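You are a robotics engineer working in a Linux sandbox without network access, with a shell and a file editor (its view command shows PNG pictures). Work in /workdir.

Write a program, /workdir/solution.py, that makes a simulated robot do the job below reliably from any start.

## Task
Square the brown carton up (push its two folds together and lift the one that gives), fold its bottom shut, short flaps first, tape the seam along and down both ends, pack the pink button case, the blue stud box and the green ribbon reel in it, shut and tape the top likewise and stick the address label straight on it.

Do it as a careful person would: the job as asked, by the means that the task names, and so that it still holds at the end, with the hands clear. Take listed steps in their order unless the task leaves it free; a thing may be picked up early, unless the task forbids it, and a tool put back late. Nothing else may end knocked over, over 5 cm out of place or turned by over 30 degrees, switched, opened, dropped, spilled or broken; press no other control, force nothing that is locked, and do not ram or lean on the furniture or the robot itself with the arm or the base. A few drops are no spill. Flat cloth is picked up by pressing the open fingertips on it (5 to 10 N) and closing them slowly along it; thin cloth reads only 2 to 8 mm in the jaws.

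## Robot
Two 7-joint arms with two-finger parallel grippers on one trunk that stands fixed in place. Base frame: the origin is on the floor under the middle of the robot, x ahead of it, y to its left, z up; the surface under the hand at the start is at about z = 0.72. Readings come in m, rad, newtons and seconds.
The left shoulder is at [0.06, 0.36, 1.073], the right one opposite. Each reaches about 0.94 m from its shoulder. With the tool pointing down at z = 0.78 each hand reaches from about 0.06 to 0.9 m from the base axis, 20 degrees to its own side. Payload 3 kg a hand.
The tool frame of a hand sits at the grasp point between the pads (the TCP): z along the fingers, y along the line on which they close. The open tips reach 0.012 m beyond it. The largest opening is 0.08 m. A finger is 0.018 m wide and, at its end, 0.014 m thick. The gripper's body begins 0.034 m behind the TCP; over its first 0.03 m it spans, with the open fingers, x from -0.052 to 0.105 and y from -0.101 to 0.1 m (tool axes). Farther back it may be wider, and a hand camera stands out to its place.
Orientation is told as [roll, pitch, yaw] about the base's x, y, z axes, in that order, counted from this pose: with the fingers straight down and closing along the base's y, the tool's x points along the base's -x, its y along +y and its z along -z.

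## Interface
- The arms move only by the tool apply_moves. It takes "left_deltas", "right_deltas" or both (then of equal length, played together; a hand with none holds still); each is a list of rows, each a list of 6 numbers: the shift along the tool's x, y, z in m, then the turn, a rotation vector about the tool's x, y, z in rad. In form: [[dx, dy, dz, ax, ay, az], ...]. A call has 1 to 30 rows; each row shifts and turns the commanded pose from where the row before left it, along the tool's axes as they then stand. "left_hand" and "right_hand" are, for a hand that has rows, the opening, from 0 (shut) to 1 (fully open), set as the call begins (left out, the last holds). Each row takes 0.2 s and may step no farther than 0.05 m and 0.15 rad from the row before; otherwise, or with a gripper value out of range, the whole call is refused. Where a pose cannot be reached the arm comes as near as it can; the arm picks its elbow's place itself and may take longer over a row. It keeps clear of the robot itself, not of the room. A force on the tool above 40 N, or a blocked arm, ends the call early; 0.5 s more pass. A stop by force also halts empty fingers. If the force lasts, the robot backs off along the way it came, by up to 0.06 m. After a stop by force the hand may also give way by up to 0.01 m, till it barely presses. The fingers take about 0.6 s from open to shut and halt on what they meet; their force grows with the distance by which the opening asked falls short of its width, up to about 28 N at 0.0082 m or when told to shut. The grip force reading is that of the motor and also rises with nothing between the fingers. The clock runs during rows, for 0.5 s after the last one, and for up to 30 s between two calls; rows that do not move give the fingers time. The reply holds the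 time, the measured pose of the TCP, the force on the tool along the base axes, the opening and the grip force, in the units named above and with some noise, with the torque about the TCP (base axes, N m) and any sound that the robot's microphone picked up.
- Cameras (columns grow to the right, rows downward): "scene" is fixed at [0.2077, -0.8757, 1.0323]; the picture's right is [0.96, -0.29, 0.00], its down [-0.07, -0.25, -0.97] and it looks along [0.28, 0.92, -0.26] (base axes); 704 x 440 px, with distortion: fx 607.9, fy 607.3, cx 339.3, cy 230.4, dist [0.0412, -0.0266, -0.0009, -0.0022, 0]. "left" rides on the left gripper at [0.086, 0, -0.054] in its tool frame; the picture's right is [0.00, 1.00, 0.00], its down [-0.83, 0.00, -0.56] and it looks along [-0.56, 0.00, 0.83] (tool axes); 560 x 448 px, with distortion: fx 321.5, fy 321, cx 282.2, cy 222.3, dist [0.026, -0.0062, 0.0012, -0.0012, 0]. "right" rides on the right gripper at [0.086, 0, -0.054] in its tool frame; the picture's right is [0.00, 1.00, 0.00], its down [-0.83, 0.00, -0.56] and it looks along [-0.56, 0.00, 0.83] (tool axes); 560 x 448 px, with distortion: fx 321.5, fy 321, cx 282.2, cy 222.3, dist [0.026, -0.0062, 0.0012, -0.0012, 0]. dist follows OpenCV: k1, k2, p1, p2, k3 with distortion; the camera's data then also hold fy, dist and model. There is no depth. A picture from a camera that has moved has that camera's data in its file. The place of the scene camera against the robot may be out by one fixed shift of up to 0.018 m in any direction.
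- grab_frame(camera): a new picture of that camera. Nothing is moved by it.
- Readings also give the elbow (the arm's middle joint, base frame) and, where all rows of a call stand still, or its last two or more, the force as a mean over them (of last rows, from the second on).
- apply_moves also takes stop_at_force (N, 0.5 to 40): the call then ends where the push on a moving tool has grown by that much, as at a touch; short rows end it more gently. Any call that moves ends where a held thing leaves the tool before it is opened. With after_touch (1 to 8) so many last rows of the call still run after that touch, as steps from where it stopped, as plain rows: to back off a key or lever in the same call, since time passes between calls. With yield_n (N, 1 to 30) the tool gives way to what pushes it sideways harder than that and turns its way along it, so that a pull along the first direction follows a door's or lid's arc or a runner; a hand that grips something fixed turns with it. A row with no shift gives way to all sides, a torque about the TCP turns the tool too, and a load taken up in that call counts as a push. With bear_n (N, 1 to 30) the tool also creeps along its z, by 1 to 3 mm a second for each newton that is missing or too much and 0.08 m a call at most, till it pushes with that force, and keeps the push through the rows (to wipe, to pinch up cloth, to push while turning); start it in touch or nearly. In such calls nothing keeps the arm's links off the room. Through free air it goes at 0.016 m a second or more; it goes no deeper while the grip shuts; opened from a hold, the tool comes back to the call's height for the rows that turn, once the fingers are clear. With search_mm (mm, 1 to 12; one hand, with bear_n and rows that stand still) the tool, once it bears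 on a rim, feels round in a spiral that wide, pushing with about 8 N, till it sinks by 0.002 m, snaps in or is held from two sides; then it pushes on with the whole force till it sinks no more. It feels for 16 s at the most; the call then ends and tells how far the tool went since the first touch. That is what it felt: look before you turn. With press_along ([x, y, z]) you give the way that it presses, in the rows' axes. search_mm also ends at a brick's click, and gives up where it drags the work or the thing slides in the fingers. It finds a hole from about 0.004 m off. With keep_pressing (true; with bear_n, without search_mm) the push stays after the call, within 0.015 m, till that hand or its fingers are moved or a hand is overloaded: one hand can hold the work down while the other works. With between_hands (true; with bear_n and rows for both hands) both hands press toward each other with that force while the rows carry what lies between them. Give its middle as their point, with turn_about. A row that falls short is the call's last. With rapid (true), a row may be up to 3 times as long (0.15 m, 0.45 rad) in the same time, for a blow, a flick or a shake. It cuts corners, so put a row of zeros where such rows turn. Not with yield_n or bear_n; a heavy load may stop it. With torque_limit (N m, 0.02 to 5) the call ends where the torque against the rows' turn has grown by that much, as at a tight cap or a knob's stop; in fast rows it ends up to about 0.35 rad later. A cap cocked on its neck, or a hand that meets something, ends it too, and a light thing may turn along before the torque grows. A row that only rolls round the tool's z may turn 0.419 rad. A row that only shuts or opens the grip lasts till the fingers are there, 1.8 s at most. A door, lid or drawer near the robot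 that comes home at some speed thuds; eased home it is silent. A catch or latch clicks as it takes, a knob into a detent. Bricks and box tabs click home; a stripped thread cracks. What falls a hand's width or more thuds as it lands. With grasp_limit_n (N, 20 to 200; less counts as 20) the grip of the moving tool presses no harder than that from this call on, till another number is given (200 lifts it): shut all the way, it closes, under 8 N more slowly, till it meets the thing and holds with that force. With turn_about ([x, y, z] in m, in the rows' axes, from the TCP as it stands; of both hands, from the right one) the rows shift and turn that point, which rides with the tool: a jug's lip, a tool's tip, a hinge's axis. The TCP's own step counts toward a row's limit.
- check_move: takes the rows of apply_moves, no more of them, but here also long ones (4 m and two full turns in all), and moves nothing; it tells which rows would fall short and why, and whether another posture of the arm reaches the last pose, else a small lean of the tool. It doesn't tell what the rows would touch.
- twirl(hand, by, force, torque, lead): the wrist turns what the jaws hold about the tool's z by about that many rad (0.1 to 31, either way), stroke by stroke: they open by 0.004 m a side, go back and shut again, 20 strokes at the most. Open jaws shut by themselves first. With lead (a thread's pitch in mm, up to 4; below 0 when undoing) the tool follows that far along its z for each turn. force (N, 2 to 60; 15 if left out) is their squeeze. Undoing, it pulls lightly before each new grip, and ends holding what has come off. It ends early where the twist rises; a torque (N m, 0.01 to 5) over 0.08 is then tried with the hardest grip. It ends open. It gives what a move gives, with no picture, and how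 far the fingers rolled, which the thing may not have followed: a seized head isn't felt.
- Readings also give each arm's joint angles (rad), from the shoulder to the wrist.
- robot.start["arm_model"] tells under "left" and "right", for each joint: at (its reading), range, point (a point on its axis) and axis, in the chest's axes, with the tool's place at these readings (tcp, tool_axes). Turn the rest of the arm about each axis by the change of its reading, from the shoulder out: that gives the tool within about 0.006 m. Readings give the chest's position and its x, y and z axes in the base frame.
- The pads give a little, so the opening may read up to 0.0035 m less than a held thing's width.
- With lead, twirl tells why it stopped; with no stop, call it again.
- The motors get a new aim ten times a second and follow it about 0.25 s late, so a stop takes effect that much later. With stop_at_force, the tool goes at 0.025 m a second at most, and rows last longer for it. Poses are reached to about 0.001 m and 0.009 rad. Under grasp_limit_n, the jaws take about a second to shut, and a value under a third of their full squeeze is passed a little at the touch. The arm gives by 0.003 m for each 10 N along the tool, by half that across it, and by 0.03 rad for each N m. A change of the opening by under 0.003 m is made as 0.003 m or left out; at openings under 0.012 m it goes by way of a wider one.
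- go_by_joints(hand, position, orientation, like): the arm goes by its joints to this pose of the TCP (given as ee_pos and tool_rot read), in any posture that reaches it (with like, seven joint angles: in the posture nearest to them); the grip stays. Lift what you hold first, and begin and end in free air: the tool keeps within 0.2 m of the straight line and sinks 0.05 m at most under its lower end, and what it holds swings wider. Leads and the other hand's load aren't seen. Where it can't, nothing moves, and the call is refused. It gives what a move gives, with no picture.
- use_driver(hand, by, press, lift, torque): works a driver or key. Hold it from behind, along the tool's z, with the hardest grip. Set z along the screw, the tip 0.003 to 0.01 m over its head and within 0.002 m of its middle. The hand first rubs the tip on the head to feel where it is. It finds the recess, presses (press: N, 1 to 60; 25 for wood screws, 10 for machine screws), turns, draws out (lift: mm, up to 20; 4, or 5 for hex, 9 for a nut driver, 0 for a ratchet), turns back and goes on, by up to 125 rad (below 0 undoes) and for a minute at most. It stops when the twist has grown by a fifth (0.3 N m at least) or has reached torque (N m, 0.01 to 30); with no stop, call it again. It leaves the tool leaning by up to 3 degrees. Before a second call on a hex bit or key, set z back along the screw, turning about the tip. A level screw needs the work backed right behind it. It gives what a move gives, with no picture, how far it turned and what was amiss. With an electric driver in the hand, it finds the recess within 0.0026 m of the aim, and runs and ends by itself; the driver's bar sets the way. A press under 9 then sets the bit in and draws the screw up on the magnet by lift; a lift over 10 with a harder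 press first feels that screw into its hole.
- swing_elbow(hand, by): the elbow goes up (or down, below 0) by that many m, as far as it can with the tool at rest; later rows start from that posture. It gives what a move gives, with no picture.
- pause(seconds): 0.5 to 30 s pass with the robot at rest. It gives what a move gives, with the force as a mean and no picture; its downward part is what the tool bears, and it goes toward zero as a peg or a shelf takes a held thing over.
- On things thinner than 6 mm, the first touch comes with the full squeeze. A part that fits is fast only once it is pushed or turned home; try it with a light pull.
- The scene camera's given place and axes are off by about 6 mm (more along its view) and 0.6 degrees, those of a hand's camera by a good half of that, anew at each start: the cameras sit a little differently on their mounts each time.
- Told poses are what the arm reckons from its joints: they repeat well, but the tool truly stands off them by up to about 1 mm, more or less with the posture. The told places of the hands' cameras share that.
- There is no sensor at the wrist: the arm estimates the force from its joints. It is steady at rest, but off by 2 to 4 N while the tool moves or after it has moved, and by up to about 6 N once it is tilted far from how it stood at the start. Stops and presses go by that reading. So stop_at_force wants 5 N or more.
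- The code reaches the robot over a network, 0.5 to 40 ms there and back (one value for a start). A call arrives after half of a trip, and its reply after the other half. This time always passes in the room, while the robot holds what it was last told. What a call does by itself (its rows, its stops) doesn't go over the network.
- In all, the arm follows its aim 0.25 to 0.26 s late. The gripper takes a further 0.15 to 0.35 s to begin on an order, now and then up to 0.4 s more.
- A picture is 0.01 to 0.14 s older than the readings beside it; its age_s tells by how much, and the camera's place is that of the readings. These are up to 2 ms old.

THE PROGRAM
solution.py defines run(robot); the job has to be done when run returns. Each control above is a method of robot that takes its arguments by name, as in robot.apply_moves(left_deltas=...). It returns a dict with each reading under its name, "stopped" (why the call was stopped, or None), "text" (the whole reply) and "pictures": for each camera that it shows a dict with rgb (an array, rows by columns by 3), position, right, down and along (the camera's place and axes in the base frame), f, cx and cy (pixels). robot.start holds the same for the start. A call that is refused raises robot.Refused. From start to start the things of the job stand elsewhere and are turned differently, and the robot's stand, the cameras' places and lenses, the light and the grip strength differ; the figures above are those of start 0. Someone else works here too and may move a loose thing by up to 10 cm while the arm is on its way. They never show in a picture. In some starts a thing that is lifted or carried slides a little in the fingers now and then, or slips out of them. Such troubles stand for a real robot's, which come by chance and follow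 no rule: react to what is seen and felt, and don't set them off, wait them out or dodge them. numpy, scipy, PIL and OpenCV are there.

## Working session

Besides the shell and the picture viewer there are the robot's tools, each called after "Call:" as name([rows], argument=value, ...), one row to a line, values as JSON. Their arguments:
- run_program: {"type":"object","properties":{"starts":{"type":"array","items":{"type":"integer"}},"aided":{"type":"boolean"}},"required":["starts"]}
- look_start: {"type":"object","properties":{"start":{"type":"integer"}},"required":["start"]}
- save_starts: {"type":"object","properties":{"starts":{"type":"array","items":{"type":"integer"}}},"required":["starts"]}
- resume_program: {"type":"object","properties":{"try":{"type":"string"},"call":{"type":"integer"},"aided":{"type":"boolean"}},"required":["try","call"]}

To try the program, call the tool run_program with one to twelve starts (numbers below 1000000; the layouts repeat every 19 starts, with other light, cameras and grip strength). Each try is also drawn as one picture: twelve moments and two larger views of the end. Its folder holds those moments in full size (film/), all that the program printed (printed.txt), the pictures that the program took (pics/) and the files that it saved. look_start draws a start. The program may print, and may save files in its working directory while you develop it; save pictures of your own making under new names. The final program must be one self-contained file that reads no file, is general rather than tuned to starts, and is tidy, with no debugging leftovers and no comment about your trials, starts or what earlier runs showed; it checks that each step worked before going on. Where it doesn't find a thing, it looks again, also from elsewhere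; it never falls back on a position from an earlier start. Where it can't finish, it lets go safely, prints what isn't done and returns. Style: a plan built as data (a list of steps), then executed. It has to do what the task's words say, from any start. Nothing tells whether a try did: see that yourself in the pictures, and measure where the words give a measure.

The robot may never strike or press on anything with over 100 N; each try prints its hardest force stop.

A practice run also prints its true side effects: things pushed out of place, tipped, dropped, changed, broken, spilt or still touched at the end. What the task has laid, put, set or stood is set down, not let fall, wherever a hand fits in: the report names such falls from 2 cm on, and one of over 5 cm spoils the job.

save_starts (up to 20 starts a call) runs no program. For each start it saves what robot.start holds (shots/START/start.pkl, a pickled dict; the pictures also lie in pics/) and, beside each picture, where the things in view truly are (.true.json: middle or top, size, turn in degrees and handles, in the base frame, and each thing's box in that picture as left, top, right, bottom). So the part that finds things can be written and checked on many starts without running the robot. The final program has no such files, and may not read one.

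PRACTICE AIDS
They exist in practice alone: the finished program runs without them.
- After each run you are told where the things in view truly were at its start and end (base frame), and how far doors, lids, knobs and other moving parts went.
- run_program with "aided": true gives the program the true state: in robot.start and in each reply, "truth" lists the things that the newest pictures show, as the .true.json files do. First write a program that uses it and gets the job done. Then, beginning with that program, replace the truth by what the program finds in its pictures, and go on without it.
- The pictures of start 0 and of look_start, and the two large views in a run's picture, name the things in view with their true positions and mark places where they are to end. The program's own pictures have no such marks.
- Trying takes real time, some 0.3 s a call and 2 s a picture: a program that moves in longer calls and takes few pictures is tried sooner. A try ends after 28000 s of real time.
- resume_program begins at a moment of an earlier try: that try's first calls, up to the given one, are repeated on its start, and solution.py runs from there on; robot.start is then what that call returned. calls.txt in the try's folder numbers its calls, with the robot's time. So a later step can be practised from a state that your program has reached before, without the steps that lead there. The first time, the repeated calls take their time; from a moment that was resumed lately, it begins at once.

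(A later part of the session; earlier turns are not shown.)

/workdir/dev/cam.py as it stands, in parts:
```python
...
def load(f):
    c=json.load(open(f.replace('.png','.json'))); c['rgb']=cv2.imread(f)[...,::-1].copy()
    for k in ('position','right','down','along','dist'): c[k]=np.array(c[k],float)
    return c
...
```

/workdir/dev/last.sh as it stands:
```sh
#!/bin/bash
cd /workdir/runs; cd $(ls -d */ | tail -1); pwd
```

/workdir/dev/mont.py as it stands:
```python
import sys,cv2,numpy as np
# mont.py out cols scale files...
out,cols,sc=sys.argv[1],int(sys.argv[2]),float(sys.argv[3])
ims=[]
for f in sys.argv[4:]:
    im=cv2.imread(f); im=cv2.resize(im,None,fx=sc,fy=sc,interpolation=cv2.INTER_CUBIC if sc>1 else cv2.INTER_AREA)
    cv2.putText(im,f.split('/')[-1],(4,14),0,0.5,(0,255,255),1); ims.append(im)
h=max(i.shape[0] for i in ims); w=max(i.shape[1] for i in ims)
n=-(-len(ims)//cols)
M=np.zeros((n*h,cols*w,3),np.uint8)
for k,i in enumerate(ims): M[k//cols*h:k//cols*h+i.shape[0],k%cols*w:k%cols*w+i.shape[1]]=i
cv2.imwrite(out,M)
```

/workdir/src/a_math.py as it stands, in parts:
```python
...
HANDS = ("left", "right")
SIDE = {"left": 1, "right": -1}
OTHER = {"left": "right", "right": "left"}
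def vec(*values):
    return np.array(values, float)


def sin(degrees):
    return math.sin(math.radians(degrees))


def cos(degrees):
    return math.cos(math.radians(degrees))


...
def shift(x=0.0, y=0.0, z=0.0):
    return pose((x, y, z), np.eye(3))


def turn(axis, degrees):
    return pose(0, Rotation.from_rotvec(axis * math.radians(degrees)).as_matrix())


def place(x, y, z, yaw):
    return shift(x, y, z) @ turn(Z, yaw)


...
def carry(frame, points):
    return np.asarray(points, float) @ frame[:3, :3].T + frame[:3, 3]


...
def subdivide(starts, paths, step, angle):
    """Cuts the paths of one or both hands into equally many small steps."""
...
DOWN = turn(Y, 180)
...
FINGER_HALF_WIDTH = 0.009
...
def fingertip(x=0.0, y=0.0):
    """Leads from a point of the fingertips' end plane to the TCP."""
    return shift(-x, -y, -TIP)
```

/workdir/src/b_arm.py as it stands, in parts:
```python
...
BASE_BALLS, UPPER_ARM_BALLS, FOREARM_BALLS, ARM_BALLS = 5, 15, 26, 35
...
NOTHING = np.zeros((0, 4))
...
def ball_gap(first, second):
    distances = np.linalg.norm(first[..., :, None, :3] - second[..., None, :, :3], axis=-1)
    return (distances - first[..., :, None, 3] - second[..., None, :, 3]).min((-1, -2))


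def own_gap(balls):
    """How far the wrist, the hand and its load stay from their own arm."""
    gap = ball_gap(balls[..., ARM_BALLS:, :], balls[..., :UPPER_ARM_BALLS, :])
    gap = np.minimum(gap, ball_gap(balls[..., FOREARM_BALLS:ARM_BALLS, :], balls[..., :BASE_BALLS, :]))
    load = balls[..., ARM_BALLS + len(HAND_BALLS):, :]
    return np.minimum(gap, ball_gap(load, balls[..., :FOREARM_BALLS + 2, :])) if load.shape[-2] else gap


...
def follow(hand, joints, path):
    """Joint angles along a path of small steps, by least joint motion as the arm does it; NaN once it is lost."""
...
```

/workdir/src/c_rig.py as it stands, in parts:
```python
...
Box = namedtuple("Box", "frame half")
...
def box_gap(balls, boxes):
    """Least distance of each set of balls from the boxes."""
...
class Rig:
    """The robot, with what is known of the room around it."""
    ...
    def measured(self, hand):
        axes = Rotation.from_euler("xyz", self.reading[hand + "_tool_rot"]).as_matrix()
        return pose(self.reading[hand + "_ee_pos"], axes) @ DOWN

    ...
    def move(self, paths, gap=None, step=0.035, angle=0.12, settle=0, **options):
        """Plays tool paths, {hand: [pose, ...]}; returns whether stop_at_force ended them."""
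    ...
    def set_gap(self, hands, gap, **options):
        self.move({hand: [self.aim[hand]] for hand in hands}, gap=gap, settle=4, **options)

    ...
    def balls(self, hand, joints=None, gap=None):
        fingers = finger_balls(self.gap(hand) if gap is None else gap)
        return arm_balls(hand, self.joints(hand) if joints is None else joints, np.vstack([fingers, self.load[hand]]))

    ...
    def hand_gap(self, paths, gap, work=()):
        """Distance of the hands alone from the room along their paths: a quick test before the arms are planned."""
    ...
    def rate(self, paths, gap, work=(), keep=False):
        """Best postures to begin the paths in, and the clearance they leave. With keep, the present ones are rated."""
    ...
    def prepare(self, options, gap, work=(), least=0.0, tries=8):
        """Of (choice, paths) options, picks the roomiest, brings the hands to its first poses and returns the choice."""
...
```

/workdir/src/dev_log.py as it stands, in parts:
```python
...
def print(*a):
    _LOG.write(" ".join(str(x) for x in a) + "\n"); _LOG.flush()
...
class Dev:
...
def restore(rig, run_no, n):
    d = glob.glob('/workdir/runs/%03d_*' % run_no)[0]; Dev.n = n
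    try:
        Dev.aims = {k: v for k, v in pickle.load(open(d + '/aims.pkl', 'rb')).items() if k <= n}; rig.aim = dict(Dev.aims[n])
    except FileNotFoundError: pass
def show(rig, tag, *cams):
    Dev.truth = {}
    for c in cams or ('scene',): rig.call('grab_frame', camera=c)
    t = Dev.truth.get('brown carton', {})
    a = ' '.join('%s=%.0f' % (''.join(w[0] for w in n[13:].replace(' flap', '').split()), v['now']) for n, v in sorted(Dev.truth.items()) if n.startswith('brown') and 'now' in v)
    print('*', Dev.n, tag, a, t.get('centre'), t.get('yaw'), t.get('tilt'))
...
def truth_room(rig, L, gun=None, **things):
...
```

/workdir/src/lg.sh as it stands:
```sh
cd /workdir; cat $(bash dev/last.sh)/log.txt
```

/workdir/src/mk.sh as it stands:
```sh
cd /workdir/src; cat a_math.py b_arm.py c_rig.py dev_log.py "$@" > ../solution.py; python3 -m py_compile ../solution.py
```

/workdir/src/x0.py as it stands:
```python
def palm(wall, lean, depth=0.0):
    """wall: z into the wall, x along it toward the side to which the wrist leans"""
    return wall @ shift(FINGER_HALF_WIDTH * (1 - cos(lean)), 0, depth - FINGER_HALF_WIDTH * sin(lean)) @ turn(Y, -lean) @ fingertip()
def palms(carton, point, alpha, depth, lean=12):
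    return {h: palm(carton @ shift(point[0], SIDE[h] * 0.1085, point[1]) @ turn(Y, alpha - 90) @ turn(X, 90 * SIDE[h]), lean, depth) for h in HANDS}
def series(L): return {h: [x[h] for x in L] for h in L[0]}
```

Call:
resume_program(try="055_start8", call=271, aided=true)

```text
start 8: the program ran to its end; ended at 606 s after 21 calls; force stops 0; side effects: none; picture: runs/056_start8/film.png
truly, at the start (base frame, m): brown carton middle [0.363, -0.041, 0.722], turned -88.0 degrees; pink button case middle [0.306, 0.15, 0.735], turned 86.0 degrees; brown carton inside top [0.321, -0.042, 0.793], turned -88.0 degrees; blue stud box middle [0.434, 0.137, 0.736], turned -11.0 degrees; green ribbon reel middle [0.577, -0.101, 0.734], turned -7.0 degrees; address label middle [0.553, 0.198, 0.795], turned -106.0 degrees; label feeder middle [0.578, 0.191, 0.757], turned -106.0 degrees; brown carton back top flap middle [0.452, -0.177, 0.731], turned to 0.0 degrees (shut 90.0, open 0.0); leaflet middle [0.743, -0.11, 0.853], turned -90.0 degrees; brown carton back wall middle [0.368, -0.181, 0.731], turned to 178.0 degrees (shut 90.0, open 0.0); brown carton front top flap middle [0.447, -0.038, 0.722], turned to 0.0 degrees (shut 90.0, open 0.0); brown carton left top flap middle [0.441, -0.003, 0.728], turned to 0.0 degrees (shut 90.0, open 0.0); red tape gun middle [0.467, -0.401, 0.749], turned 3.0 degrees; brown carton left wall middle [0.362, -0.006, 0.728], turned to 2.0 degrees (shut 90.0, open 0.0); brown carton back bottom flap middle [0.285, -0.184, 0.731], turned to 0.0 degrees (shut 90.0, open 0.0); brown carton front bottom flap middle [0.279, -0.044, 0.722], turned to 0.0 degrees (shut 90.0, open 0.0)
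truly, at the end (base frame, m): brown carton middle [0.502, -0.1, 0.77], turned -86.0 degrees; pink button case middle [0.301, 0.167, 0.735], turned 93.0 degrees; brown carton inside top [0.43, -0.105, 0.728], turned -86.0 degrees; blue stud box middle [0.436, 0.146, 0.736], turned -21.0 degrees; green ribbon reel middle [0.577, -0.101, 0.734], turned -7.0 degrees; address label middle [0.553, 0.206, 0.795], turned -110.0 degrees; brown carton right top flap middle [0.442, -0.246, 0.831], turned to -61.6 degrees (shut 90.0, open 0.0); red tape gun middle [0.468, -0.401, 0.749], turned 3.0 degrees; blue thread cone middle [0.502, -0.56, 0.774], turned -90.0 degrees; red thread cone middle [0.582, -0.518, 0.774], turned -90.0 degrees; brown carton right wall middle [0.438, -0.214, 0.77], turned to 87.2 degrees (shut 90.0, open 0.0); rubber pad middle [0.412, -0.522, 0.724], turned -90.0 degrees; brown carton back top flap middle [0.328, -0.118, 0.836], turned to -59.6 degrees (shut 90.0, open 0.0); yellow thread cone middle [0.582, -0.603, 0.774], turned -90.0 degrees; rubber pad middle [0.337, -0.57, 0.724], turned -90.0 degrees; rubber pad middle [0.417, -0.61, 0.724], turned -90.0 degrees
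truly, parts that move: brown carton back top flap turns from 90 (shut) to 0 (open) degrees: 0 at the start, -103.2 to 0.9 on the way, -59.6 at the end; brown carton back wall turns from 90 (shut) to 0 (open) degrees: 178 at the start, 92.7 to 178 on the way, 92.8 at the end; brown carton front top flap turns from 90 (shut) to 0 (open) degrees: 0 at the start, -102.4 to 0 on the way, -59.1 at the end; brown carton left top flap turns from 90 (shut) to 0 (open) degrees: 0 at the start, -107.1 to 0.3 on the way, -61.9 at the end; brown carton left wall turns from 90 (shut) to 0 (open) degrees: 2 at the start, 2 to 87.3 on the way, 87.2 at the end; brown carton back bottom flap turns from 90 (shut) to 0 (open) degrees: 0 at the start, 0 to 90.3 on the way, 90.2 at the end; brown carton front bottom flap turns from 90 (shut) to 0 (open) degrees: 0 at the start, 0 to 90.3 on the way, 90.1 at the end; brown carton right top flap turns from 90 (shut) to 0 (open) degrees: -0 at the start, -106.6 to -0 on the way, -61.6 at the end
```

```bash
bash /workdir/src/lg.sh
```

```text
  rate 0.044 {'l': '-0.72 -0.42 1.80 2.32 -0.32 0.51 1.47', 'r': '-0.28 0.62 0.85 1.71 -0.06 1.70 0.58'}
  travel 271 left False off 1.00 t=574
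  travel 273 right True off 0.04 t=578
  travel 274 left True off 0.05 t=581
  [275] l p=0.384 -0.111 0.889 e=-0.1 -0.2 -0.2 F=1.0 -3.2 -0.1 g=0.0476
  [275] r p=0.479 -0.104 0.889 e=0.1 0.7 0.4 F=2.4 4.6 0.4 g=0.0476
* 277 in bb=90 bt=1 bw=93 fb=90 ft=-0 lt=-62 lw=87 rb=95 rt=-62 rw=87 [0.501, -0.101, 0.77] -87.0 90
  [278] l p=0.307 -0.116 0.824 e=-0.7 -0.2 1.2 F=2.7 -3.3 4.4 g=0.0476
  [278] r p=0.556 -0.099 0.824 e=1.1 0.5 1.9 F=2.6 4.1 5.5 g=0.0476
* 282 out bb=90 bt=-103 bw=93 fb=90 ft=-102 lb=93 lt=-62 lw=87 rb=95 rw=87 [0.502, -0.1, 0.77] -86.0 90
  [283] l p=0.320 -0.116 0.969 e=-0.6 -0.4 -0.1 F=0.6 -5.1 0.9 g=0.0476
  [283] r p=0.543 -0.100 0.968 e=0.6 0.1 -0.4 F=1.7 3.0 -1.1 g=0.0476
* 287 free bb=90 bt=-60 bw=93 fb=90 ft=-59 lt=-62 lw=87 rt=-62 rw=87 [0.502, -0.1, 0.77] -86.0 90
  travel 289 right True off 0.00 t=601
  travel 291 left True off 0.01 t=606
* 292 parked bt=-60 rt=-62 rw=87 [0.502, -0.1, 0.77] -86.0 90
```

```bash
cd /workdir/src; cat > x5.py <<'EOF'
@guarded
def run(rig):
    restore(rig, 56, 292); Dev.loud = True
    things = dict(pink=(0.301, 0.167, 93), blue=(0.436, 0.146, -21), reel=(0.577, -0.101, 0))
    G = truth_room(rig, (0.743, -0.11), (0.467, -0.401, 3), feeder=(0.578, 0.195, -110), **things)
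    C = place(0.430, -0.107, 0.72, 3.8)
    rig.obstacles['carton'] = [Box(C @ shift(z=0.05), vec(0.075, 0.11, 0.05)), Box(C @ shift(z=0.12), vec(0.07, 0.17, 0.015)), Box(C @ shift(z=0.12), vec(0.135, 0.105, 0.015))]
    names = dict(pink='pink button case', blue='blue stud box', reel='green ribbon reel')
    for name, hand, (x, y), roll, pitch, depth in (('pink', 'left', (0, 0.055), 18, 12, 0.012), ('blue', 'left', (0, -0.055), -18, 12, 0.012)):
        box = rig.obstacles[name][0]; O, half = box
        opts = []
        for a in (0, 180):
            grip = turn(Z, a) @ shift(z=half[2] - depth) @ turn(Y, pitch) @ DOWN @ fingertip()
            opts.append((grip, {hand: [shift(z=0.17) @ O @ grip, O @ grip]}))
        grip = rig.prepare(opts, 0.08, (name,))
        rig.move({hand: [shift(z=0.03) @ O @ grip]}, gap=0.08); rig.move({hand: [O @ grip]}, step=0.01, settle=1); rig.set_gap([hand], 0.0); show(rig, 'gripped', hand)
        rig.move({hand: [shift(z=0.2) @ O @ grip]}); del rig.obstacles[name]
        rig.load[hand] = np.c_[carry(np.linalg.inv(grip), [(-.02, 0, 0), (.02, 0, 0)]), [.035, .035]]
        opts = []
        for a in (0, 180):
            T = lambda z, a=a: C @ shift(x, y, 0.0095 + half[2] + z) @ turn(X, roll) @ turn(Z, a) @ grip
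            opts.append((T, {hand: [T(0.17), T(0.0)]}))
        T = rig.prepare(opts, 0.052, ('carton',))
        rig.move({hand: [T(0.06)]}, step=0.02, settle=1); show(rig, 'over', hand, 'scene')
        print('stopped', rig.move({hand: [T(0.005)]}, step=0.004, stop_at_force=6), (rig.measured(hand) - T(0))[:3, 3]); show(rig, 'down', hand, 'scene')
        print(Dev.truth.get(names[name]))
        rig.set_gap([hand], 2 * half[1] + 0.006); rig.load[hand] = NOTHING; show(rig, 'let go', hand); print(Dev.truth.get(names[name]))
        rig.move({hand: [T(0.17)]}, step=0.02); show(rig, 'up', hand, 'scene')
EOF
bash mk.sh x0.py x5.py
```

```text
(no output)
```

Call:
resume_program(try="056_start8", call=292, aided=true)

```text
start 8: the program ran to its end; ended at 616 s after 7 calls; force stops 0; side effects: order buttons is still touched; picture: runs/057_start8/film.png
truly, at the start (base frame, m): brown carton middle [0.363, -0.041, 0.722], turned -88.0 degrees; pink button case middle [0.306, 0.15, 0.735], turned 86.0 degrees; brown carton inside top [0.321, -0.042, 0.793], turned -88.0 degrees; blue stud box middle [0.434, 0.137, 0.736], turned -11.0 degrees; green ribbon reel middle [0.577, -0.101, 0.734], turned -7.0 degrees; address label middle [0.553, 0.198, 0.795], turned -106.0 degrees; label feeder middle [0.578, 0.191, 0.757], turned -106.0 degrees; brown carton back top flap middle [0.452, -0.177, 0.731], turned to 0.0 degrees (shut 90.0, open 0.0); leaflet middle [0.743, -0.11, 0.853], turned -90.0 degrees; brown carton back wall middle [0.368, -0.181, 0.731], turned to 178.0 degrees (shut 90.0, open 0.0); brown carton front top flap middle [0.447, -0.038, 0.722], turned to 0.0 degrees (shut 90.0, open 0.0); brown carton left top flap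 middle [0.441, -0.003, 0.728], turned to 0.0 degrees (shut 90.0, open 0.0); red tape gun middle [0.467, -0.401, 0.749], turned 3.0 degrees; brown carton left wall middle [0.362, -0.006, 0.728], turned to 2.0 degrees (shut 90.0, open 0.0); brown carton back bottom flap middle [0.285, -0.184, 0.731], turned to 0.0 degrees (shut 90.0, open 0.0); brown carton front bottom flap middle [0.279, -0.044, 0.722], turned to 0.0 degrees (shut 90.0, open 0.0)
truly, at the end (base frame, m): brown carton middle [0.502, -0.1, 0.77], turned -86.0 degrees; pink button case middle [0.301, 0.167, 0.935], turned 93.0 degrees; brown carton inside top [0.43, -0.105, 0.728], turned -86.0 degrees; blue stud box middle [0.436, 0.146, 0.736], turned -21.0 degrees; green ribbon reel middle [0.577, -0.101, 0.734], turned -7.0 degrees; address label middle [0.553, 0.206, 0.795], turned -110.0 degrees; brown carton left top flap middle [0.419, 0.03, 0.831], turned to -61.9 degrees (shut 90.0, open 0.0); brown carton left wall middle [0.423, -0.001, 0.77], turned to 87.2 degrees (shut 90.0, open 0.0); brown carton back top flap middle [0.328, -0.118, 0.836], turned to -59.6 degrees (shut 90.0, open 0.0); brown carton left bottom flap middle [0.427, -0.037, 0.728], turned to 93.2 degrees (shut 90.0, open 0.0); brown carton right top flap middle [0.442, -0.246, 0.831], turned to -61.6 degrees (shut 90.0, open 0.0); brown carton back wall middle [0.359, -0.116, 0.77], turned to 92.8 degrees (shut 90.0, open 0.0); label feeder middle [0.577, 0.197, 0.757], turned -110.0 degrees; brown carton front top flap middle [0.532, -0.097, 0.836], turned to -59.1 degrees (shut 90.0, open 0.0); brown carton back bottom flap middle [0.395, -0.114, 0.722], turned to 90.2 degrees (shut 90.0, open 0.0); red tape gun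 middle [0.468, -0.401, 0.749], turned 3.0 degrees
truly, parts that move: brown carton back top flap turns from 90 (shut) to 0 (open) degrees: 0 at the start, -103.2 to 0.9 on the way, -59.6 at the end; brown carton back wall turns from 90 (shut) to 0 (open) degrees: 178 at the start, 92.7 to 178 on the way, 92.8 at the end; brown carton front top flap turns from 90 (shut) to 0 (open) degrees: 0 at the start, -102.4 to 0 on the way, -59.1 at the end; brown carton left top flap turns from 90 (shut) to 0 (open) degrees: 0 at the start, -62 to 0 on the way, -61.9 at the end; brown carton left wall turns from 90 (shut) to 0 (open) degrees: 2 at the start, 2 to 87.3 on the way, 87.2 at the end; brown carton back bottom flap turns from 90 (shut) to 0 (open) degrees: 0 at the start, 0 to 90.3 on the way, 90.2 at the end; brown carton front bottom flap turns from 90 (shut) to 0 (open) degrees: 0 at the start, 0 to 90.2 on the way, 90.1 at the end; brown carton right top flap turns from 90 (shut) to 0 (open) degrees: -61.7 at the start, -61.7 to -61.6 on the way, -61.6 at the end
```

```bash
bash /workdir/src/lg.sh
```

```text
  rate -1.000 None
  rate 0.023 {'l': '-0.43 -1.15 1.35 2.80 1.00 1.25 -1.52'}
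  travel 294 left True off 0.09 t=609
  [295] l p=0.301 0.165 0.780 e=0.1 -0.0 -0.0 F=1.9 -3.2 -0.9 g=0.0796
  [296] l p=0.301 0.164 0.750 e=-0.0 -0.3 0.2 F=0.6 -4.4 -0.5 g=0.0796
  [297] l p=0.301 0.165 0.750 e=-0.2 0.3 0.2 F=0.9 -4.3 -1.1 g=0.0515
* 298 gripped bb=90 bt=-60 bw=93 fb=90 ft=-59 lb=93 lt=-62 lw=87 rt=-62 [0.502, -0.1, 0.77] -86.0 90
  [299] l p=0.301 0.165 0.950 e=-0.5 0.5 0.2 F=0.0 -3.7 -1.8 g=0.0515
  rate -0.020 {'l': '-0.95 -1.12 1.70 2.03 0.82 1.19 -2.73'}
  rate -0.020 {'l': '-1.23 -1.09 1.74 1.78 0.89 1.62 0.36'}
TROUBLE 299 there is no room for the hands
```

```bash
cd /workdir/src; cat > x0.py <<'EOF'
def palm(wall, lean, depth=0.0):
    """wall: z into the wall, x along it toward the side to which the wrist leans"""
    return wall @ shift(FINGER_HALF_WIDTH * (1 - cos(lean)), 0, depth - FINGER_HALF_WIDTH * sin(lean)) @ turn(Y, -lean) @ fingertip()
def palms(carton, point, alpha, depth, lean=12):
    return {h: palm(carton @ shift(point[0], SIDE[h] * 0.1085, point[1]) @ turn(Y, alpha - 90) @ turn(X, 90 * SIDE[h]), lean, depth) for h in HANDS}
def series(L): return {h: [x[h] for x in L] for h in L[0]}
def wall_frame(C, side, height):
    long = side in (0, 180)
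    return C @ turn(Z, side) @ shift(0.072 if long else 0.105, 0, height - (0 if long else 0.004))
def on_flap(angle, r, off):
    return shift(-r * sin(angle) + off * cos(angle), 0, r * cos(angle) + off * sin(angle))
def carton_boxes(C, height, short, long):
    B = []
    for side in (0, 90, 180, -90):
        W = wall_frame(C, side, height); w = 0.108 if side in (0, 180) else 0.073
        B += [Box(W @ shift(z=-height / 2), vec(0.002, w, height / 2)), Box(W @ turn(Y, -(long if side in (0, 180) else short)) @ shift(z=0.035), vec(0.002, w, 0.035))]
    return B
EOF
python3 - <<'EOF'
s=open('x5.py').read()
a=s.index("    rig.obstacles['carton']"); b=s.index("    names =")
s=s[:a]+"    rig.obstacles['carton'] = carton_boxes(C, 0.099, -62, -60)\n"+s[b:]
open('x5.py','w').write(s)
EOF
bash mk.sh x0.py x5.py
```

```text
(no output)
```

Call:
resume_program(try="056_start8", call=292, aided=true)

```text
start 8: the program ran to its end; ended at 616 s after 7 calls; force stops 0; side effects: order buttons is still touched; picture: runs/058_start8/film.png
truly, at the start (base frame, m): brown carton middle [0.363, -0.041, 0.722], turned -88.0 degrees; pink button case middle [0.306, 0.15, 0.735], turned 86.0 degrees; brown carton inside top [0.321, -0.042, 0.793], turned -88.0 degrees; blue stud box middle [0.434, 0.137, 0.736], turned -11.0 degrees; green ribbon reel middle [0.577, -0.101, 0.734], turned -7.0 degrees; address label middle [0.553, 0.198, 0.795], turned -106.0 degrees; label feeder middle [0.578, 0.191, 0.757], turned -106.0 degrees; brown carton back top flap middle [0.452, -0.177, 0.731], turned to 0.0 degrees (shut 90.0, open 0.0); leaflet middle [0.743, -0.11, 0.853], turned -90.0 degrees; brown carton back wall middle [0.368, -0.181, 0.731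], turned to 178.0 degrees (shut 90.0, open 0.0); brown carton front top flap middle [0.447, -0.038, 0.722], turned to 0.0 degrees (shut 90.0, open 0.0); brown carton left top flap middle [0.441, -0.003, 0.728], turned to 0.0 degrees (shut 90.0, open 0.0); red tape gun middle [0.467, -0.401, 0.749], turned 3.0 degrees; brown carton left wall middle [0.362, -0.006, 0.728], turned to 2.0 degrees (shut 90.0, open 0.0); brown carton back bottom flap middle [0.285, -0.184, 0.731], turned to 0.0 degrees (shut 90.0, open 0.0); brown carton front bottom flap middle [0.279, -0.044, 0.722], turned to 0.0 degrees (shut 90.0, open 0.0)
truly, at the end (base frame, m): brown carton middle [0.502, -0.1, 0.77], turned -86.0 degrees; pink button case middle [0.301, 0.166, 0.935], turned 93.0 degrees; brown carton inside top [0.43, -0.105, 0.728], turned -86.0 degrees; blue stud box middle [0.436, 0.146, 0.736], turned -21.0 degrees; green ribbon reel middle [0.577, -0.101, 0.734], turned -7.0 degrees; address label middle [0.553, 0.206, 0.795], turned -110.0 degrees; brown carton left top flap middle [0.419, 0.03, 0.831], turned to -61.9 degrees (shut 90.0, open 0.0); brown carton left wall middle [0.423, -0.001, 0.77], turned to 87.2 degrees (shut 90.0, open 0.0); brown carton back top flap middle [0.328, -0.118, 0.836], turned to -59.6 degrees (shut 90.0, open 0.0); brown carton left bottom flap middle [0.427, -0.037, 0.728], turned to 93.2 degrees (shut 90.0, open 0.0); brown carton right top flap middle [0.442, -0.246, 0.831], turned to -61.6 degrees (shut 90.0, open 0.0); brown carton back wall middle [0.359, -0.116, 0.77], turned to 92.8 degrees (shut 90.0, open 0.0); label feeder middle [0.577, 0.197, 0.757], turned -110.0 degrees; brown carton front top flap middle [0.532, -0.097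, 0.836], turned to -59.1 degrees (shut 90.0, open 0.0); brown carton back bottom flap middle [0.395, -0.114, 0.722], turned to 90.2 degrees (shut 90.0, open 0.0); red tape gun middle [0.468, -0.401, 0.749], turned 3.0 degrees
truly, parts that move: brown carton back top flap turns from 90 (shut) to 0 (open) degrees: 0 at the start, -59.6 to 0 on the way, -59.6 at the end; brown carton back wall turns from 90 (shut) to 0 (open) degrees: 178 at the start, 92.8 to 178 on the way, 92.8 at the end; brown carton front top flap turns from 90 (shut) to 0 (open) degrees: 0 at the start, -59.1 to 0 on the way, -59.1 at the end; brown carton left top flap turns from 90 (shut) to 0 (open) degrees: 0 at the start, -61.9 to 0 on the way, -61.9 at the end; brown carton left wall turns from 90 (shut) to 0 (open) degrees: 2 at the start, 2 to 87.2 on the way, 87.2 at the end; brown carton back bottom flap turns from 90 (shut) to 0 (open) degrees: 0 at the start, 0 to 90.2 on the way, 90.2 at the end; brown carton front bottom flap turns from 90 (shut) to 0 (open) degrees: 0 at the start, 0 to 90.1 on the way, 90.1 at the end; brown carton right top flap turns from 90 (shut) to 0 (open) degrees: -61.6 at the start, -61.6 to -61.6 on the way, -61.6 at the end
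```

```bash
bash /workdir/src/lg.sh
```

```text
  rate -1.000 None
  rate 0.023 {'l': '-0.43 -1.15 1.35 2.80 1.00 1.25 -1.52'}
  travel 294 left True off 0.09 t=609
  [295] l p=0.301 0.164 0.780 e=-0.2 -0.1 -0.1 F=2.3 -3.5 -0.7 g=0.0796
  [296] l p=0.301 0.165 0.750 e=-0.5 0.2 -0.2 F=1.5 -4.5 -0.1 g=0.0796
  [297] l p=0.300 0.165 0.750 e=-0.6 0.1 -0.1 F=1.5 -4.3 -0.2 g=0.0515
* 298 gripped bb=90 bt=-60 bw=93 fb=90 ft=-59 lb=93 lt=-62 lw=87 rt=-62 [0.502, -0.1, 0.77] -86.0 90
  [299] l p=0.301 0.165 0.950 e=0.1 -0.0 0.2 F=0.8 -4.1 -1.5 g=0.0515
  rate -0.001 {'l': '-0.95 -1.12 1.70 2.03 0.82 1.19 -2.73'}
  rate -0.001 {'l': '-1.23 -1.09 1.74 1.78 0.89 1.62 0.36'}
TROUBLE 299 there is no room for the hands
```

```bash
cd /workdir/src; cat > off.py <<'EOF'
"""offline helpers: exec(open('/workdir/src/off.py').read())"""
import os, sys, builtins, pickle, glob
os.makedirs('/tmp/off', exist_ok=True); os.chdir('/tmp/off')
for f in ('a_math', 'b_arm', 'c_rig', 'dev_log', 'x0'): exec(open('/workdir/src/%s.py' % f).read())
print = builtins.print
class Fake:
    class Refused(Exception): pass
    def __init__(s, start): s.start = start
def rig_at(run_no, n):
    d = glob.glob('/workdir/runs/%03d_*' % run_no)[0]
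    rig = Rig(Fake(pickle.load(open(d + '/reps.pkl', 'rb'))[n])); return rig
def worst(rig, hand, q, gap, work=()):
    b = rig.balls(hand, q, gap)[0]; out = []
    for name, boxes in rig.obstacles.items():
        for i in range(BASE_BALLS, len(b)):
            if name in work and i >= ARM_BALLS: continue
            out.append((round(float(box_gap(b[i:i+1], boxes)), 3), name, i))
    print(sorted(out)[:4], 'own', own_gap(b), 'other', ball_gap(b, rig.balls(OTHER[hand])[0]))
EOF
cat > /tmp/t.py <<'EOF'
exec(open('/workdir/src/off.py').read())
rig=rig_at(58,299)
things = dict(blue=(0.436, 0.146, -21), reel=(0.577, -0.101, 0))
G = truth_room(rig, (0.743, -0.11), (0.467, -0.401, 3), feeder=(0.578, 0.195, -110), **things)
C = place(0.430, -0.107, 0.72, 3.8); rig.obstacles['carton'] = carton_boxes(C, 0.099, -62, -60)
grip = shift(z=0.003) @ turn(Y, 12) @ DOWN @ fingertip()
T = lambda z, a=0: C @ shift(0, 0.055, 0.0095 + 0.015 + z) @ turn(X, 18) @ turn(Z, a) @ grip
r,g=rig.rate({'left':[T(.17),T(0)]},0.052,('carton',))
q=follow('left',g['left'],subdivide({'left':T(.17)},{'left':[T(0)]},.02,.1)['left'])[0]
for x in q[::2]: worst(rig,'left',x,0.052,('carton',))
EOF
python3 /tmp/t.py
```

```text
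[(0.136, 'carton', 34), (0.141, 'carton', 33), (0.158, 'carton', 32), (0.168, 'table', 56)] own 0.1383200592326383 other 0.15150181094936024
[(0.1, 'carton', 34), (0.106, 'carton', 33), (0.125, 'carton', 32), (0.13, 'table', 56)] own 0.13839202674876205 other 0.1573853821293525
[(0.065, 'carton', 34), (0.073, 'carton', 33), (0.092, 'carton', 32), (0.092, 'table', 56)] own 0.13844140604814315 other 0.1445155878110937
[(0.032, 'carton', 34), (0.04, 'carton', 33), (0.054, 'table', 56), (0.06, 'carton', 32)] own 0.1384632298044714 other 0.13453562769278016
[(-0.001, 'carton', 34), (0.007, 'carton', 33), (0.017, 'table', 56), (0.027, 'carton', 32)] own 0.13845175878428645 other 0.12814603729043292
```

```bash
cd /workdir/src; sed -i "s/T = rig.prepare(opts, 0.052, ('carton',))/T = rig.prepare(opts, 0.052, ('carton',), least=-0.02)/" x5.py; bash mk.sh x0.py x5.py
```

```text
(no output)
```

Call:
resume_program(try="056_start8", call=292, aided=true)

```text
start 8: the program ran to its end; ended at 630 s after 20 calls; force stops 0; side effects: none; picture: runs/059_start8/film.png
truly, at the start (base frame, m): brown carton middle [0.363, -0.041, 0.722], turned -88.0 degrees; pink button case middle [0.306, 0.15, 0.735], turned 86.0 degrees; brown carton inside top [0.321, -0.042, 0.793], turned -88.0 degrees; blue stud box middle [0.434, 0.137, 0.736], turned -11.0 degrees; green ribbon reel middle [0.577, -0.101, 0.734], turned -7.0 degrees; address label middle [0.553, 0.198, 0.795], turned -106.0 degrees; label feeder middle [0.578, 0.191, 0.757], turned -106.0 degrees; brown carton back top flap middle [0.452, -0.177, 0.731], turned to 0.0 degrees (shut 90.0, open 0.0); leaflet middle [0.743, -0.11, 0.853], turned -90.0 degrees; brown carton back wall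 middle [0.368, -0.181, 0.731], turned to 178.0 degrees (shut 90.0, open 0.0); brown carton front top flap middle [0.447, -0.038, 0.722], turned to 0.0 degrees (shut 90.0, open 0.0); brown carton left top flap middle [0.441, -0.003, 0.728], turned to 0.0 degrees (shut 90.0, open 0.0); red tape gun middle [0.467, -0.401, 0.749], turned 3.0 degrees; brown carton left wall middle [0.362, -0.006, 0.728], turned to 2.0 degrees (shut 90.0, open 0.0); brown carton back bottom flap middle [0.285, -0.184, 0.731], turned to 0.0 degrees (shut 90.0, open 0.0); brown carton front bottom flap middle [0.279, -0.044, 0.722], turned to 0.0 degrees (shut 90.0, open 0.0)
truly, at the end (base frame, m): brown carton middle [0.502, -0.099, 0.77], turned -86.0 degrees; pink button case middle [0.428, -0.047, 0.742], turned -175.0 degrees; brown carton inside top [0.43, -0.104, 0.728], turned -86.0 degrees; blue stud box middle [0.436, 0.146, 0.736], turned -21.0 degrees; green ribbon reel middle [0.577, -0.101, 0.734], turned -7.0 degrees; address label middle [0.553, 0.206, 0.795], turned -110.0 degrees; brown carton left top flap middle [0.419, 0.031, 0.831], turned to -62.0 degrees (shut 90.0, open 0.0); brown carton front top flap middle [0.532, -0.096, 0.836], turned to -59.0 degrees (shut 90.0, open 0.0); brown carton back top flap middle [0.328, -0.118, 0.836], turned to -59.6 degrees (shut 90.0, open 0.0); brown carton left wall middle [0.422, -0.001, 0.77], turned to 87.2 degrees (shut 90.0, open 0.0); brown carton back wall middle [0.359, -0.116, 0.77], turned to 92.8 degrees (shut 90.0, open 0.0); brown carton left bottom flap middle [0.427, -0.036, 0.726], turned to 89.8 degrees (shut 90.0, open 0.0); brown carton right top flap middle [0.442, -0.245, 0.831], turned to -61.5 degrees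 (shut 90.0, open 0.0); brown carton front bottom flap middle [0.466, -0.101, 0.722], turned to 90.1 degrees (shut 90.0, open 0.0); brown carton back bottom flap middle [0.395, -0.113, 0.722], turned to 90.1 degrees (shut 90.0, open 0.0); brown carton right wall middle [0.438, -0.214, 0.77], turned to 87.2 degrees (shut 90.0, open 0.0)
truly, parts that move: brown carton back top flap turns from 90 (shut) to 0 (open) degrees: 0 at the start, -59.6 to 0 on the way, -59.6 at the end; brown carton back wall turns from 90 (shut) to 0 (open) degrees: 178 at the start, 92.8 to 178 on the way, 92.8 at the end; brown carton front top flap turns from 90 (shut) to 0 (open) degrees: 0 at the start, -59.1 to 0 on the way, -59 at the end; brown carton left top flap turns from 90 (shut) to 0 (open) degrees: 0 at the start, -72.1 to 0 on the way, -62 at the end; brown carton left wall turns from 90 (shut) to 0 (open) degrees: 2 at the start, 2 to 87.2 on the way, 87.2 at the end; brown carton back bottom flap turns from 90 (shut) to 0 (open) degrees: 0 at the start, 0 to 90.2 on the way, 90.1 at the end; brown carton front bottom flap turns from 90 (shut) to 0 (open) degrees: 0 at the start, 0 to 90.1 on the way, 90.1 at the end; brown carton right top flap turns from 90 (shut) to 0 (open) degrees: -61.6 at the start, -61.6 to -61.5 on the way, -61.5 at the end
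```

```bash
bash /workdir/src/lg.sh
```

```text
  rate -1.000 None
  rate 0.023 {'l': '-0.43 -1.15 1.35 2.80 1.00 1.25 -1.52'}
  travel 294 left True off 0.09 t=609
  [295] l p=0.301 0.164 0.780 e=-0.2 -0.1 -0.1 F=2.3 -3.5 -0.7 g=0.0796
  [296] l p=0.301 0.165 0.750 e=-0.5 0.2 -0.2 F=1.5 -4.5 -0.1 g=0.0796
  [297] l p=0.300 0.165 0.750 e=-0.6 0.1 -0.1 F=1.5 -4.3 -0.2 g=0.0515
* 298 gripped bb=90 bt=-60 bw=93 fb=90 ft=-59 lb=93 lt=-62 lw=87 rt=-62 [0.502, -0.1, 0.77] -86.0 90
  [299] l p=0.301 0.165 0.950 e=0.1 -0.0 0.2 F=0.8 -4.1 -1.5 g=0.0515
  rate -0.001 {'l': '-0.95 -1.12 1.70 2.03 0.82 1.19 -2.73'}
  rate -0.001 {'l': '-1.23 -1.09 1.74 1.78 0.89 1.62 0.36'}
  travel 301 left True off 0.01 t=620
  [302] l p=0.429 -0.056 0.818 e=-0.0 0.4 -0.5 F=1.6 -2.1 -2.1 g=0.0515
* 304 over bb=90 bt=-60 bw=93 fb=90 ft=-59 lb=93 lt=-62 lw=87 rb=95 rw=87 [0.502, -0.1, 0.77] -86.0 90
  TEXT 305 ["stopped in row 14 (left hand): the force on the tool changed by as much as was asked; the commanded pose now lies on the row's line, as far along as t"]
  [305] l p=0.430 -0.056 0.766 e=0.0 0.0 0.0 F=1.6 -2.7 0.2 g=0.0515
stopped True [0.0008 0.0002 0.0071]
* 307 down bb=90 bt=-60 bw=93 fb=90 ft=-59 lb=91 lt=-72 lw=87 rb=95 rw=87 [0.502, -0.1, 0.77] -86.0 90
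{'name': 'pink button case', 'centre': [0.428, -0.051, 0.751], 'size': [0.08, 0.052, 0.03], 'yaw': -176.0, 'tilt': 18, 'foot_top_z': [0.729, 0.774]}
  [308] l p=0.430 -0.056 0.766 e=0.0 -0.0 0.4 F=0.4 -3.0 -1.0 g=0.0573
* 309 let go bb=90 bt=-60 bw=93 fb=90 ft=-59 lb=90 lt=-72 lw=87 rb=95 rw=87 [0.502, -0.099, 0.77] -86.0 90
{'name': 'pink button case', 'centre': [0.428, -0.047, 0.742], 'size': [0.08, 0.052, 0.03], 'yaw': -175.0, 'tilt': 0, 'foot_top_z': [0.727, 0.757]}
  [310] l p=0.428 -0.056 0.929 e=-1.5 1.0 0.3 F=-1.4 -3.6 -1.9 g=0.0573
* 312 up bb=90 bt=-60 bw=93 fb=90 ft=-59 lb=90 lt=-62 lw=87 rt=-62 rw=87 [0.502, -0.099, 0.77] -86.0 90
  rate -0.006 {'l': '-1.22 1.17 1.68 2.63 -1.47 1.17 -2.06'}
  rate -0.019 {'l': '-1.11 -0.98 1.54 2.36 0.99 1.36 -0.58'}
TROUBLE 312 there is no room for the hands
```

```bash
cd /workdir/src; cat > /tmp/t.py <<'EOF'
exec(open('/workdir/src/off.py').read())
rig=rig_at(59,312)
things = dict(blue=(0.436, 0.146, -21), reel=(0.577, -0.101, 0))
G = truth_room(rig, (0.743, -0.11), (0.467, -0.401, 3), feeder=(0.578, 0.195, -110), **things)
C = place(0.430, -0.107, 0.72, 3.8); rig.obstacles['carton'] = carton_boxes(C, 0.099, -62, -60)
O,half=rig.obstacles['blue'][0]
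for a in (0,180):
  for pitch in (0,12,24):
   for roll in (0,-10):
    grip = turn(X,roll)@turn(Z, a) @ shift(z=half[2] - 0.012) @ turn(Y, pitch) @ DOWN @ fingertip()
    P={'left':[shift(z=.17)@O@grip,O@grip]}
    r,g=rig.rate(P,0.08,('blue',)); print(a,pitch,roll,round(r,3),round(rig.hand_gap(P,.08,('blue',)),3))
EOF
python3 /tmp/t.py
```

```text
0 0 0 -0.012 -0.012
0 0 -10 0.002 0.002
0 12 0 -0.019 -0.019
0 12 -10 -0.003 -0.003
0 24 0 -0.025 -0.025
0 24 -10 -0.015 -0.015
180 0 0 -0.012 -0.012
180 0 -10 0.002 0.002
180 12 0 -0.006 -0.006
180 12 -10 0.007 0.007
180 24 0 0.001 0.001
180 24 -10 0.011 0.011
```

```bash
cd /workdir/src; cat > x6.py <<'EOF'
@guarded
def run(rig):
    restore(rig, 59, 312); Dev.loud = True
    things = dict(blue=(0.436, 0.146, -21), reel=(0.577, -0.101, 0))
    G = truth_room(rig, (0.743, -0.11), (0.467, -0.401, 3), feeder=(0.578, 0.195, -110), **things)
    C = place(0.430, -0.107, 0.72, 3.8)
    rig.obstacles['carton'] = carton_boxes(C, 0.099, -62, -60)
    names = dict(pink='pink button case', blue='blue stud box', reel='green ribbon reel')
    for name, hand, (x, y), roll, pitch, depth in (('blue', 'left', (0.015, -0.057), -18, 24, 0.014), ('reel', 'left', (0.035, 0), 0, 25, 0.02)):
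        box = rig.obstacles[name][0]; O, half = box
        opts = []
        for a in (0, 180) if name == 'blue' else range(0, 360, 20):
            grip = shift(z=half[2] - depth) @ turn(Y, pitch) @ DOWN @ fingertip(); Oa = O @ turn(Z, a)
            opts.append(((Oa, grip), {hand: [shift(z=0.17) @ Oa @ grip, Oa @ grip]}))
        print([round(rig.hand_gap(o[1], 0.08, (name,)), 3) for o in opts])
        if name == 'reel':
            break
        O, grip = rig.prepare(opts, 0.08, (name,), least=-0.005)
        rig.move({hand: [shift(z=0.03) @ O @ grip]}, gap=0.08); rig.move({hand: [O @ grip]}, step=0.01, settle=1); rig.set_gap([hand], 0.0); show(rig, 'gripped', hand)
        rig.move({hand: [shift(z=0.2) @ O @ grip]}); del rig.obstacles[name]
        rig.load[hand] = np.c_[carry(np.linalg.inv(grip), [(-.02, 0, 0), (.02, 0, 0)]), [.035, .035]]
        opts = []
        for a in (0, 180):
            T = lambda z, a=a: C @ shift(0, y, 0.0075 + half[2] + z) @ turn(X, roll) @ turn(Z, a) @ shift(-x) @ grip
            opts.append((T, {hand: [T(0.17), T(0.0)]}))
        T = rig.prepare(opts, 0.052, ('carton',), least=-0.03)
        rig.move({hand: [T(0.06)]}, step=0.02, settle=1); show(rig, 'over', hand, 'scene')
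        print('stopped', rig.move({hand: [T(0.005)]}, step=0.004, stop_at_force=6), (rig.measured(hand) - T(0))[:3, 3]); show(rig, 'down', hand, 'scene')
        print(Dev.truth.get(names[name]))
        rig.set_gap([hand], 2 * half[1] + 0.006); rig.load[hand] = NOTHING; show(rig, 'let go', hand); print(Dev.truth.get(names[name]))
        rig.move({hand: [T(0.17)]}, step=0.02); show(rig, 'up', hand, 'scene')
EOF
bash mk.sh x0.py x6.py
```

```text
(no output)
```

Call:
resume_program(try="059_start8", call=312, aided=true)

```text
start 8: the program ran to its end; ended at 660 s after 24 calls; force stops 0; side effects: none; picture: runs/060_start8/film.png
truly, at the start (base frame, m): brown carton middle [0.363, -0.041, 0.722], turned -88.0 degrees; pink button case middle [0.306, 0.15, 0.735], turned 86.0 degrees; brown carton inside top [0.321, -0.042, 0.793], turned -88.0 degrees; blue stud box middle [0.434, 0.137, 0.736], turned -11.0 degrees; green ribbon reel middle [0.577, -0.101, 0.734], turned -7.0 degrees; address label middle [0.553, 0.198, 0.795], turned -106.0 degrees; label feeder middle [0.578, 0.191, 0.757], turned -106.0 degrees; brown carton back top flap middle [0.452, -0.177, 0.731], turned to 0.0 degrees (shut 90.0, open 0.0); leaflet middle [0.743, -0.11, 0.853], turned -90.0 degrees; brown carton back wall middle [0.368, -0.181, 0.731], turned to 178.0 degrees (shut 90.0, open 0.0); brown carton front top flap middle [0.447, -0.038, 0.722], turned to 0.0 degrees (shut 90.0, open 0.0); brown carton left top flap middle [0.441, -0.003, 0.728], turned to 0.0 degrees (shut 90.0, open 0.0); red tape gun middle [0.467, -0.401, 0.749], turned 3.0 degrees; brown carton left wall middle [0.362, -0.006, 0.728], turned to 2.0 degrees (shut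 90.0, open 0.0); brown carton back bottom flap middle [0.285, -0.184, 0.731], turned to 0.0 degrees (shut 90.0, open 0.0); brown carton front bottom flap middle [0.279, -0.044, 0.722], turned to 0.0 degrees (shut 90.0, open 0.0)
truly, at the end (base frame, m): brown carton middle [0.503, -0.103, 0.77], turned -86.0 degrees; pink button case middle [0.429, -0.051, 0.742], turned -175.0 degrees; brown carton inside top [0.431, -0.109, 0.728], turned -86.0 degrees; blue stud box middle [0.418, -0.167, 0.743], turned -174.0 degrees; green ribbon reel middle [0.577, -0.101, 0.734], turned -7.0 degrees; address label middle [0.553, 0.206, 0.795], turned -110.0 degrees; brown carton right top flap middle [0.444, -0.25, 0.831], turned to -61.7 degrees (shut 90.0, open 0.0); brown carton back top flap middle [0.329, -0.123, 0.836], turned to -59.5 degrees (shut 90.0, open 0.0); brown carton front top flap middle [0.533, -0.101, 0.836], turned to -59.0 degrees (shut 90.0, open 0.0); brown carton right wall middle [0.44, -0.219, 0.77], turned to 87.2 degrees (shut 90.0, open 0.0); brown carton back wall middle [0.36, -0.121, 0.77], turned to 92.8 degrees (shut 90.0, open 0.0); brown carton right bottom flap middle [0.435, -0.183, 0.725], turned to 89.8 degrees (shut 90.0, open 0.0); brown carton back bottom flap middle [0.396, -0.118, 0.722], turned to 90.1 degrees (shut 90.0, open 0.0); brown carton left top flap middle [0.419, 0.026, 0.831], turned to -62.0 degrees (shut 90.0, open 0.0); brown carton front bottom flap middle [0.467, -0.106, 0.722], turned to 90.1 degrees (shut 90.0, open 0.0); brown carton left wall middle [0.423, -0.006, 0.77], turned to 87.2 degrees (shut 90.0, open 0.0)
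truly, parts that move: brown carton back top flap turns from 90 (shut) to 0 (open) degrees: 0 at the start, -59.6 to 0 on the way, -59.5 at the end; brown carton back wall turns from 90 (shut) to 0 (open) degrees: 178 at the start, 92.8 to 178 on the way, 92.8 at the end; brown carton front top flap turns from 90 (shut) to 0 (open) degrees: 0 at the start, -59.1 to 0 on the way, -59 at the end; brown carton left top flap turns from 90 (shut) to 0 (open) degrees: 0 at the start, -72.1 to 0 on the way, -62 at the end; brown carton left wall turns from 90 (shut) to 0 (open) degrees: 2 at the start, 2 to 87.2 on the way, 87.2 at the end; brown carton back bottom flap turns from 90 (shut) to 0 (open) degrees: 0 at the start, 0 to 90.2 on the way, 90.1 at the end; brown carton front bottom flap turns from 90 (shut) to 0 (open) degrees: 0 at the start, 0 to 90.1 on the way, 90.1 at the end; brown carton right top flap turns from 90 (shut) to 0 (open) degrees: -61.6 at the start, -70.4 to -61.5 on the way, -61.7 at the end
```

```bash
bash /workdir/src/lg.sh; cd /workdir; python3 dev/mont.py /tmp/m.png 3 0.75 $(ls $(bash dev/last.sh)/pics/*left.png)
```

```text
[np.float64(-0.024), np.float64(0.001)]
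  rate 0.001 {'l': '-1.30 1.15 1.65 2.73 -1.74 1.04 -1.93'}
  travel 315 left True off 0.05 t=635
  [316] l p=0.431 0.148 0.779 e=-0.5 -0.0 -0.4 F=0.4 -4.0 -0.5 g=0.0796
  [317] l p=0.431 0.148 0.749 e=-0.1 0.1 -0.5 F=0.6 -5.0 -2.3 g=0.0796
  [318] l p=0.431 0.148 0.749 e=-0.0 0.1 -0.5 F=0.9 -4.8 -2.3 g=0.0499
* 319 gripped bb=90 bt=-60 bw=93 fb=90 ft=-59 lb=90 lt=-62 lw=87 rb=95 rt=-62 [0.503, -0.103, 0.77] -86.0 90
  [320] l p=0.432 0.148 0.950 e=0.2 -0.1 0.9 F=1.2 -3.9 -2.1 g=0.0499
  rate -0.024 {'l': '-0.21 1.07 1.27 1.85 -0.59 0.96 1.21'}
  rate -0.024 {'l': '-0.25 1.10 1.40 2.05 -1.76 1.07 -1.08'}
  travel 325 left True off 0.01 t=650
  [326] l p=0.423 -0.161 0.816 e=0.1 -0.2 -0.3 F=1.8 -1.2 -0.9 g=0.0495
* 328 over bb=90 bt=-60 bw=93 fb=90 ft=-59 lb=90 lw=87 rb=95 rt=-62 rw=87 [0.503, -0.103, 0.77] -86.0 90
  TEXT 329 ["stopped in row 14 (left hand): the force on the tool changed by as much as was asked; the commanded pose now lies on the row's line, as far along as t"]
  [329] l p=0.424 -0.160 0.769 e=0.0 0.0 0.0 F=1.2 -1.8 0.1 g=0.0495
stopped True [0.0004 0.0001 0.0133]
* 331 down bb=90 bt=-60 bw=93 fb=90 ft=-59 lb=90 lw=87 rb=95 rt=-70 rw=87 [0.503, -0.103, 0.77] -86.0 90
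{'name': 'blue stud box', 'centre': [0.418, -0.165, 0.757], 'size': [0.085, 0.05, 0.032], 'yaw': -176.0, 'tilt': 19, 'foot_top_z': [0.734, 0.78]}
  [332] l p=0.424 -0.160 0.769 e=0.0 0.0 0.4 F=0.7 -2.3 0.3 g=0.0558
* 333 let go bb=90 bt=-60 bw=93 fb=90 ft=-59 lb=90 lw=87 rb=90 rt=-70 rw=87 [0.503, -0.103, 0.77] -86.0 90
{'name': 'blue stud box', 'centre': [0.418, -0.167, 0.743], 'size': [0.085, 0.05, 0.032], 'yaw': -174.0, 'tilt': 0, 'foot_top_z': [0.727, 0.759]}
  [334] l p=0.423 -0.162 0.925 e=-0.0 -1.4 -0.3 F=1.5 -1.5 -3.5 g=0.0558
* 336 up bb=90 bt=-60 bw=93 fb=90 ft=-59 lb=90 lt=-62 lw=87 rb=90 rt=-62 rw=87 [0.503, -0.103, 0.77] -86.0 90
[np.float64(-0.016), np.float64(-0.016), np.float64(-0.026), np.float64(-0.024), np.float64(-0.031), np.float64(-0.031), np.float64(-0.029), np.float64(-0.031), np.float64(-0.031), np.float64(-0.026), np.float64(-0.031), np.float64(-0.031), np.float64(-0.031), np.float64(-0.028), np.float64(-0.028), np.float64(-0.028), np.float64(-0.031), np.float64(-0.016)]
```

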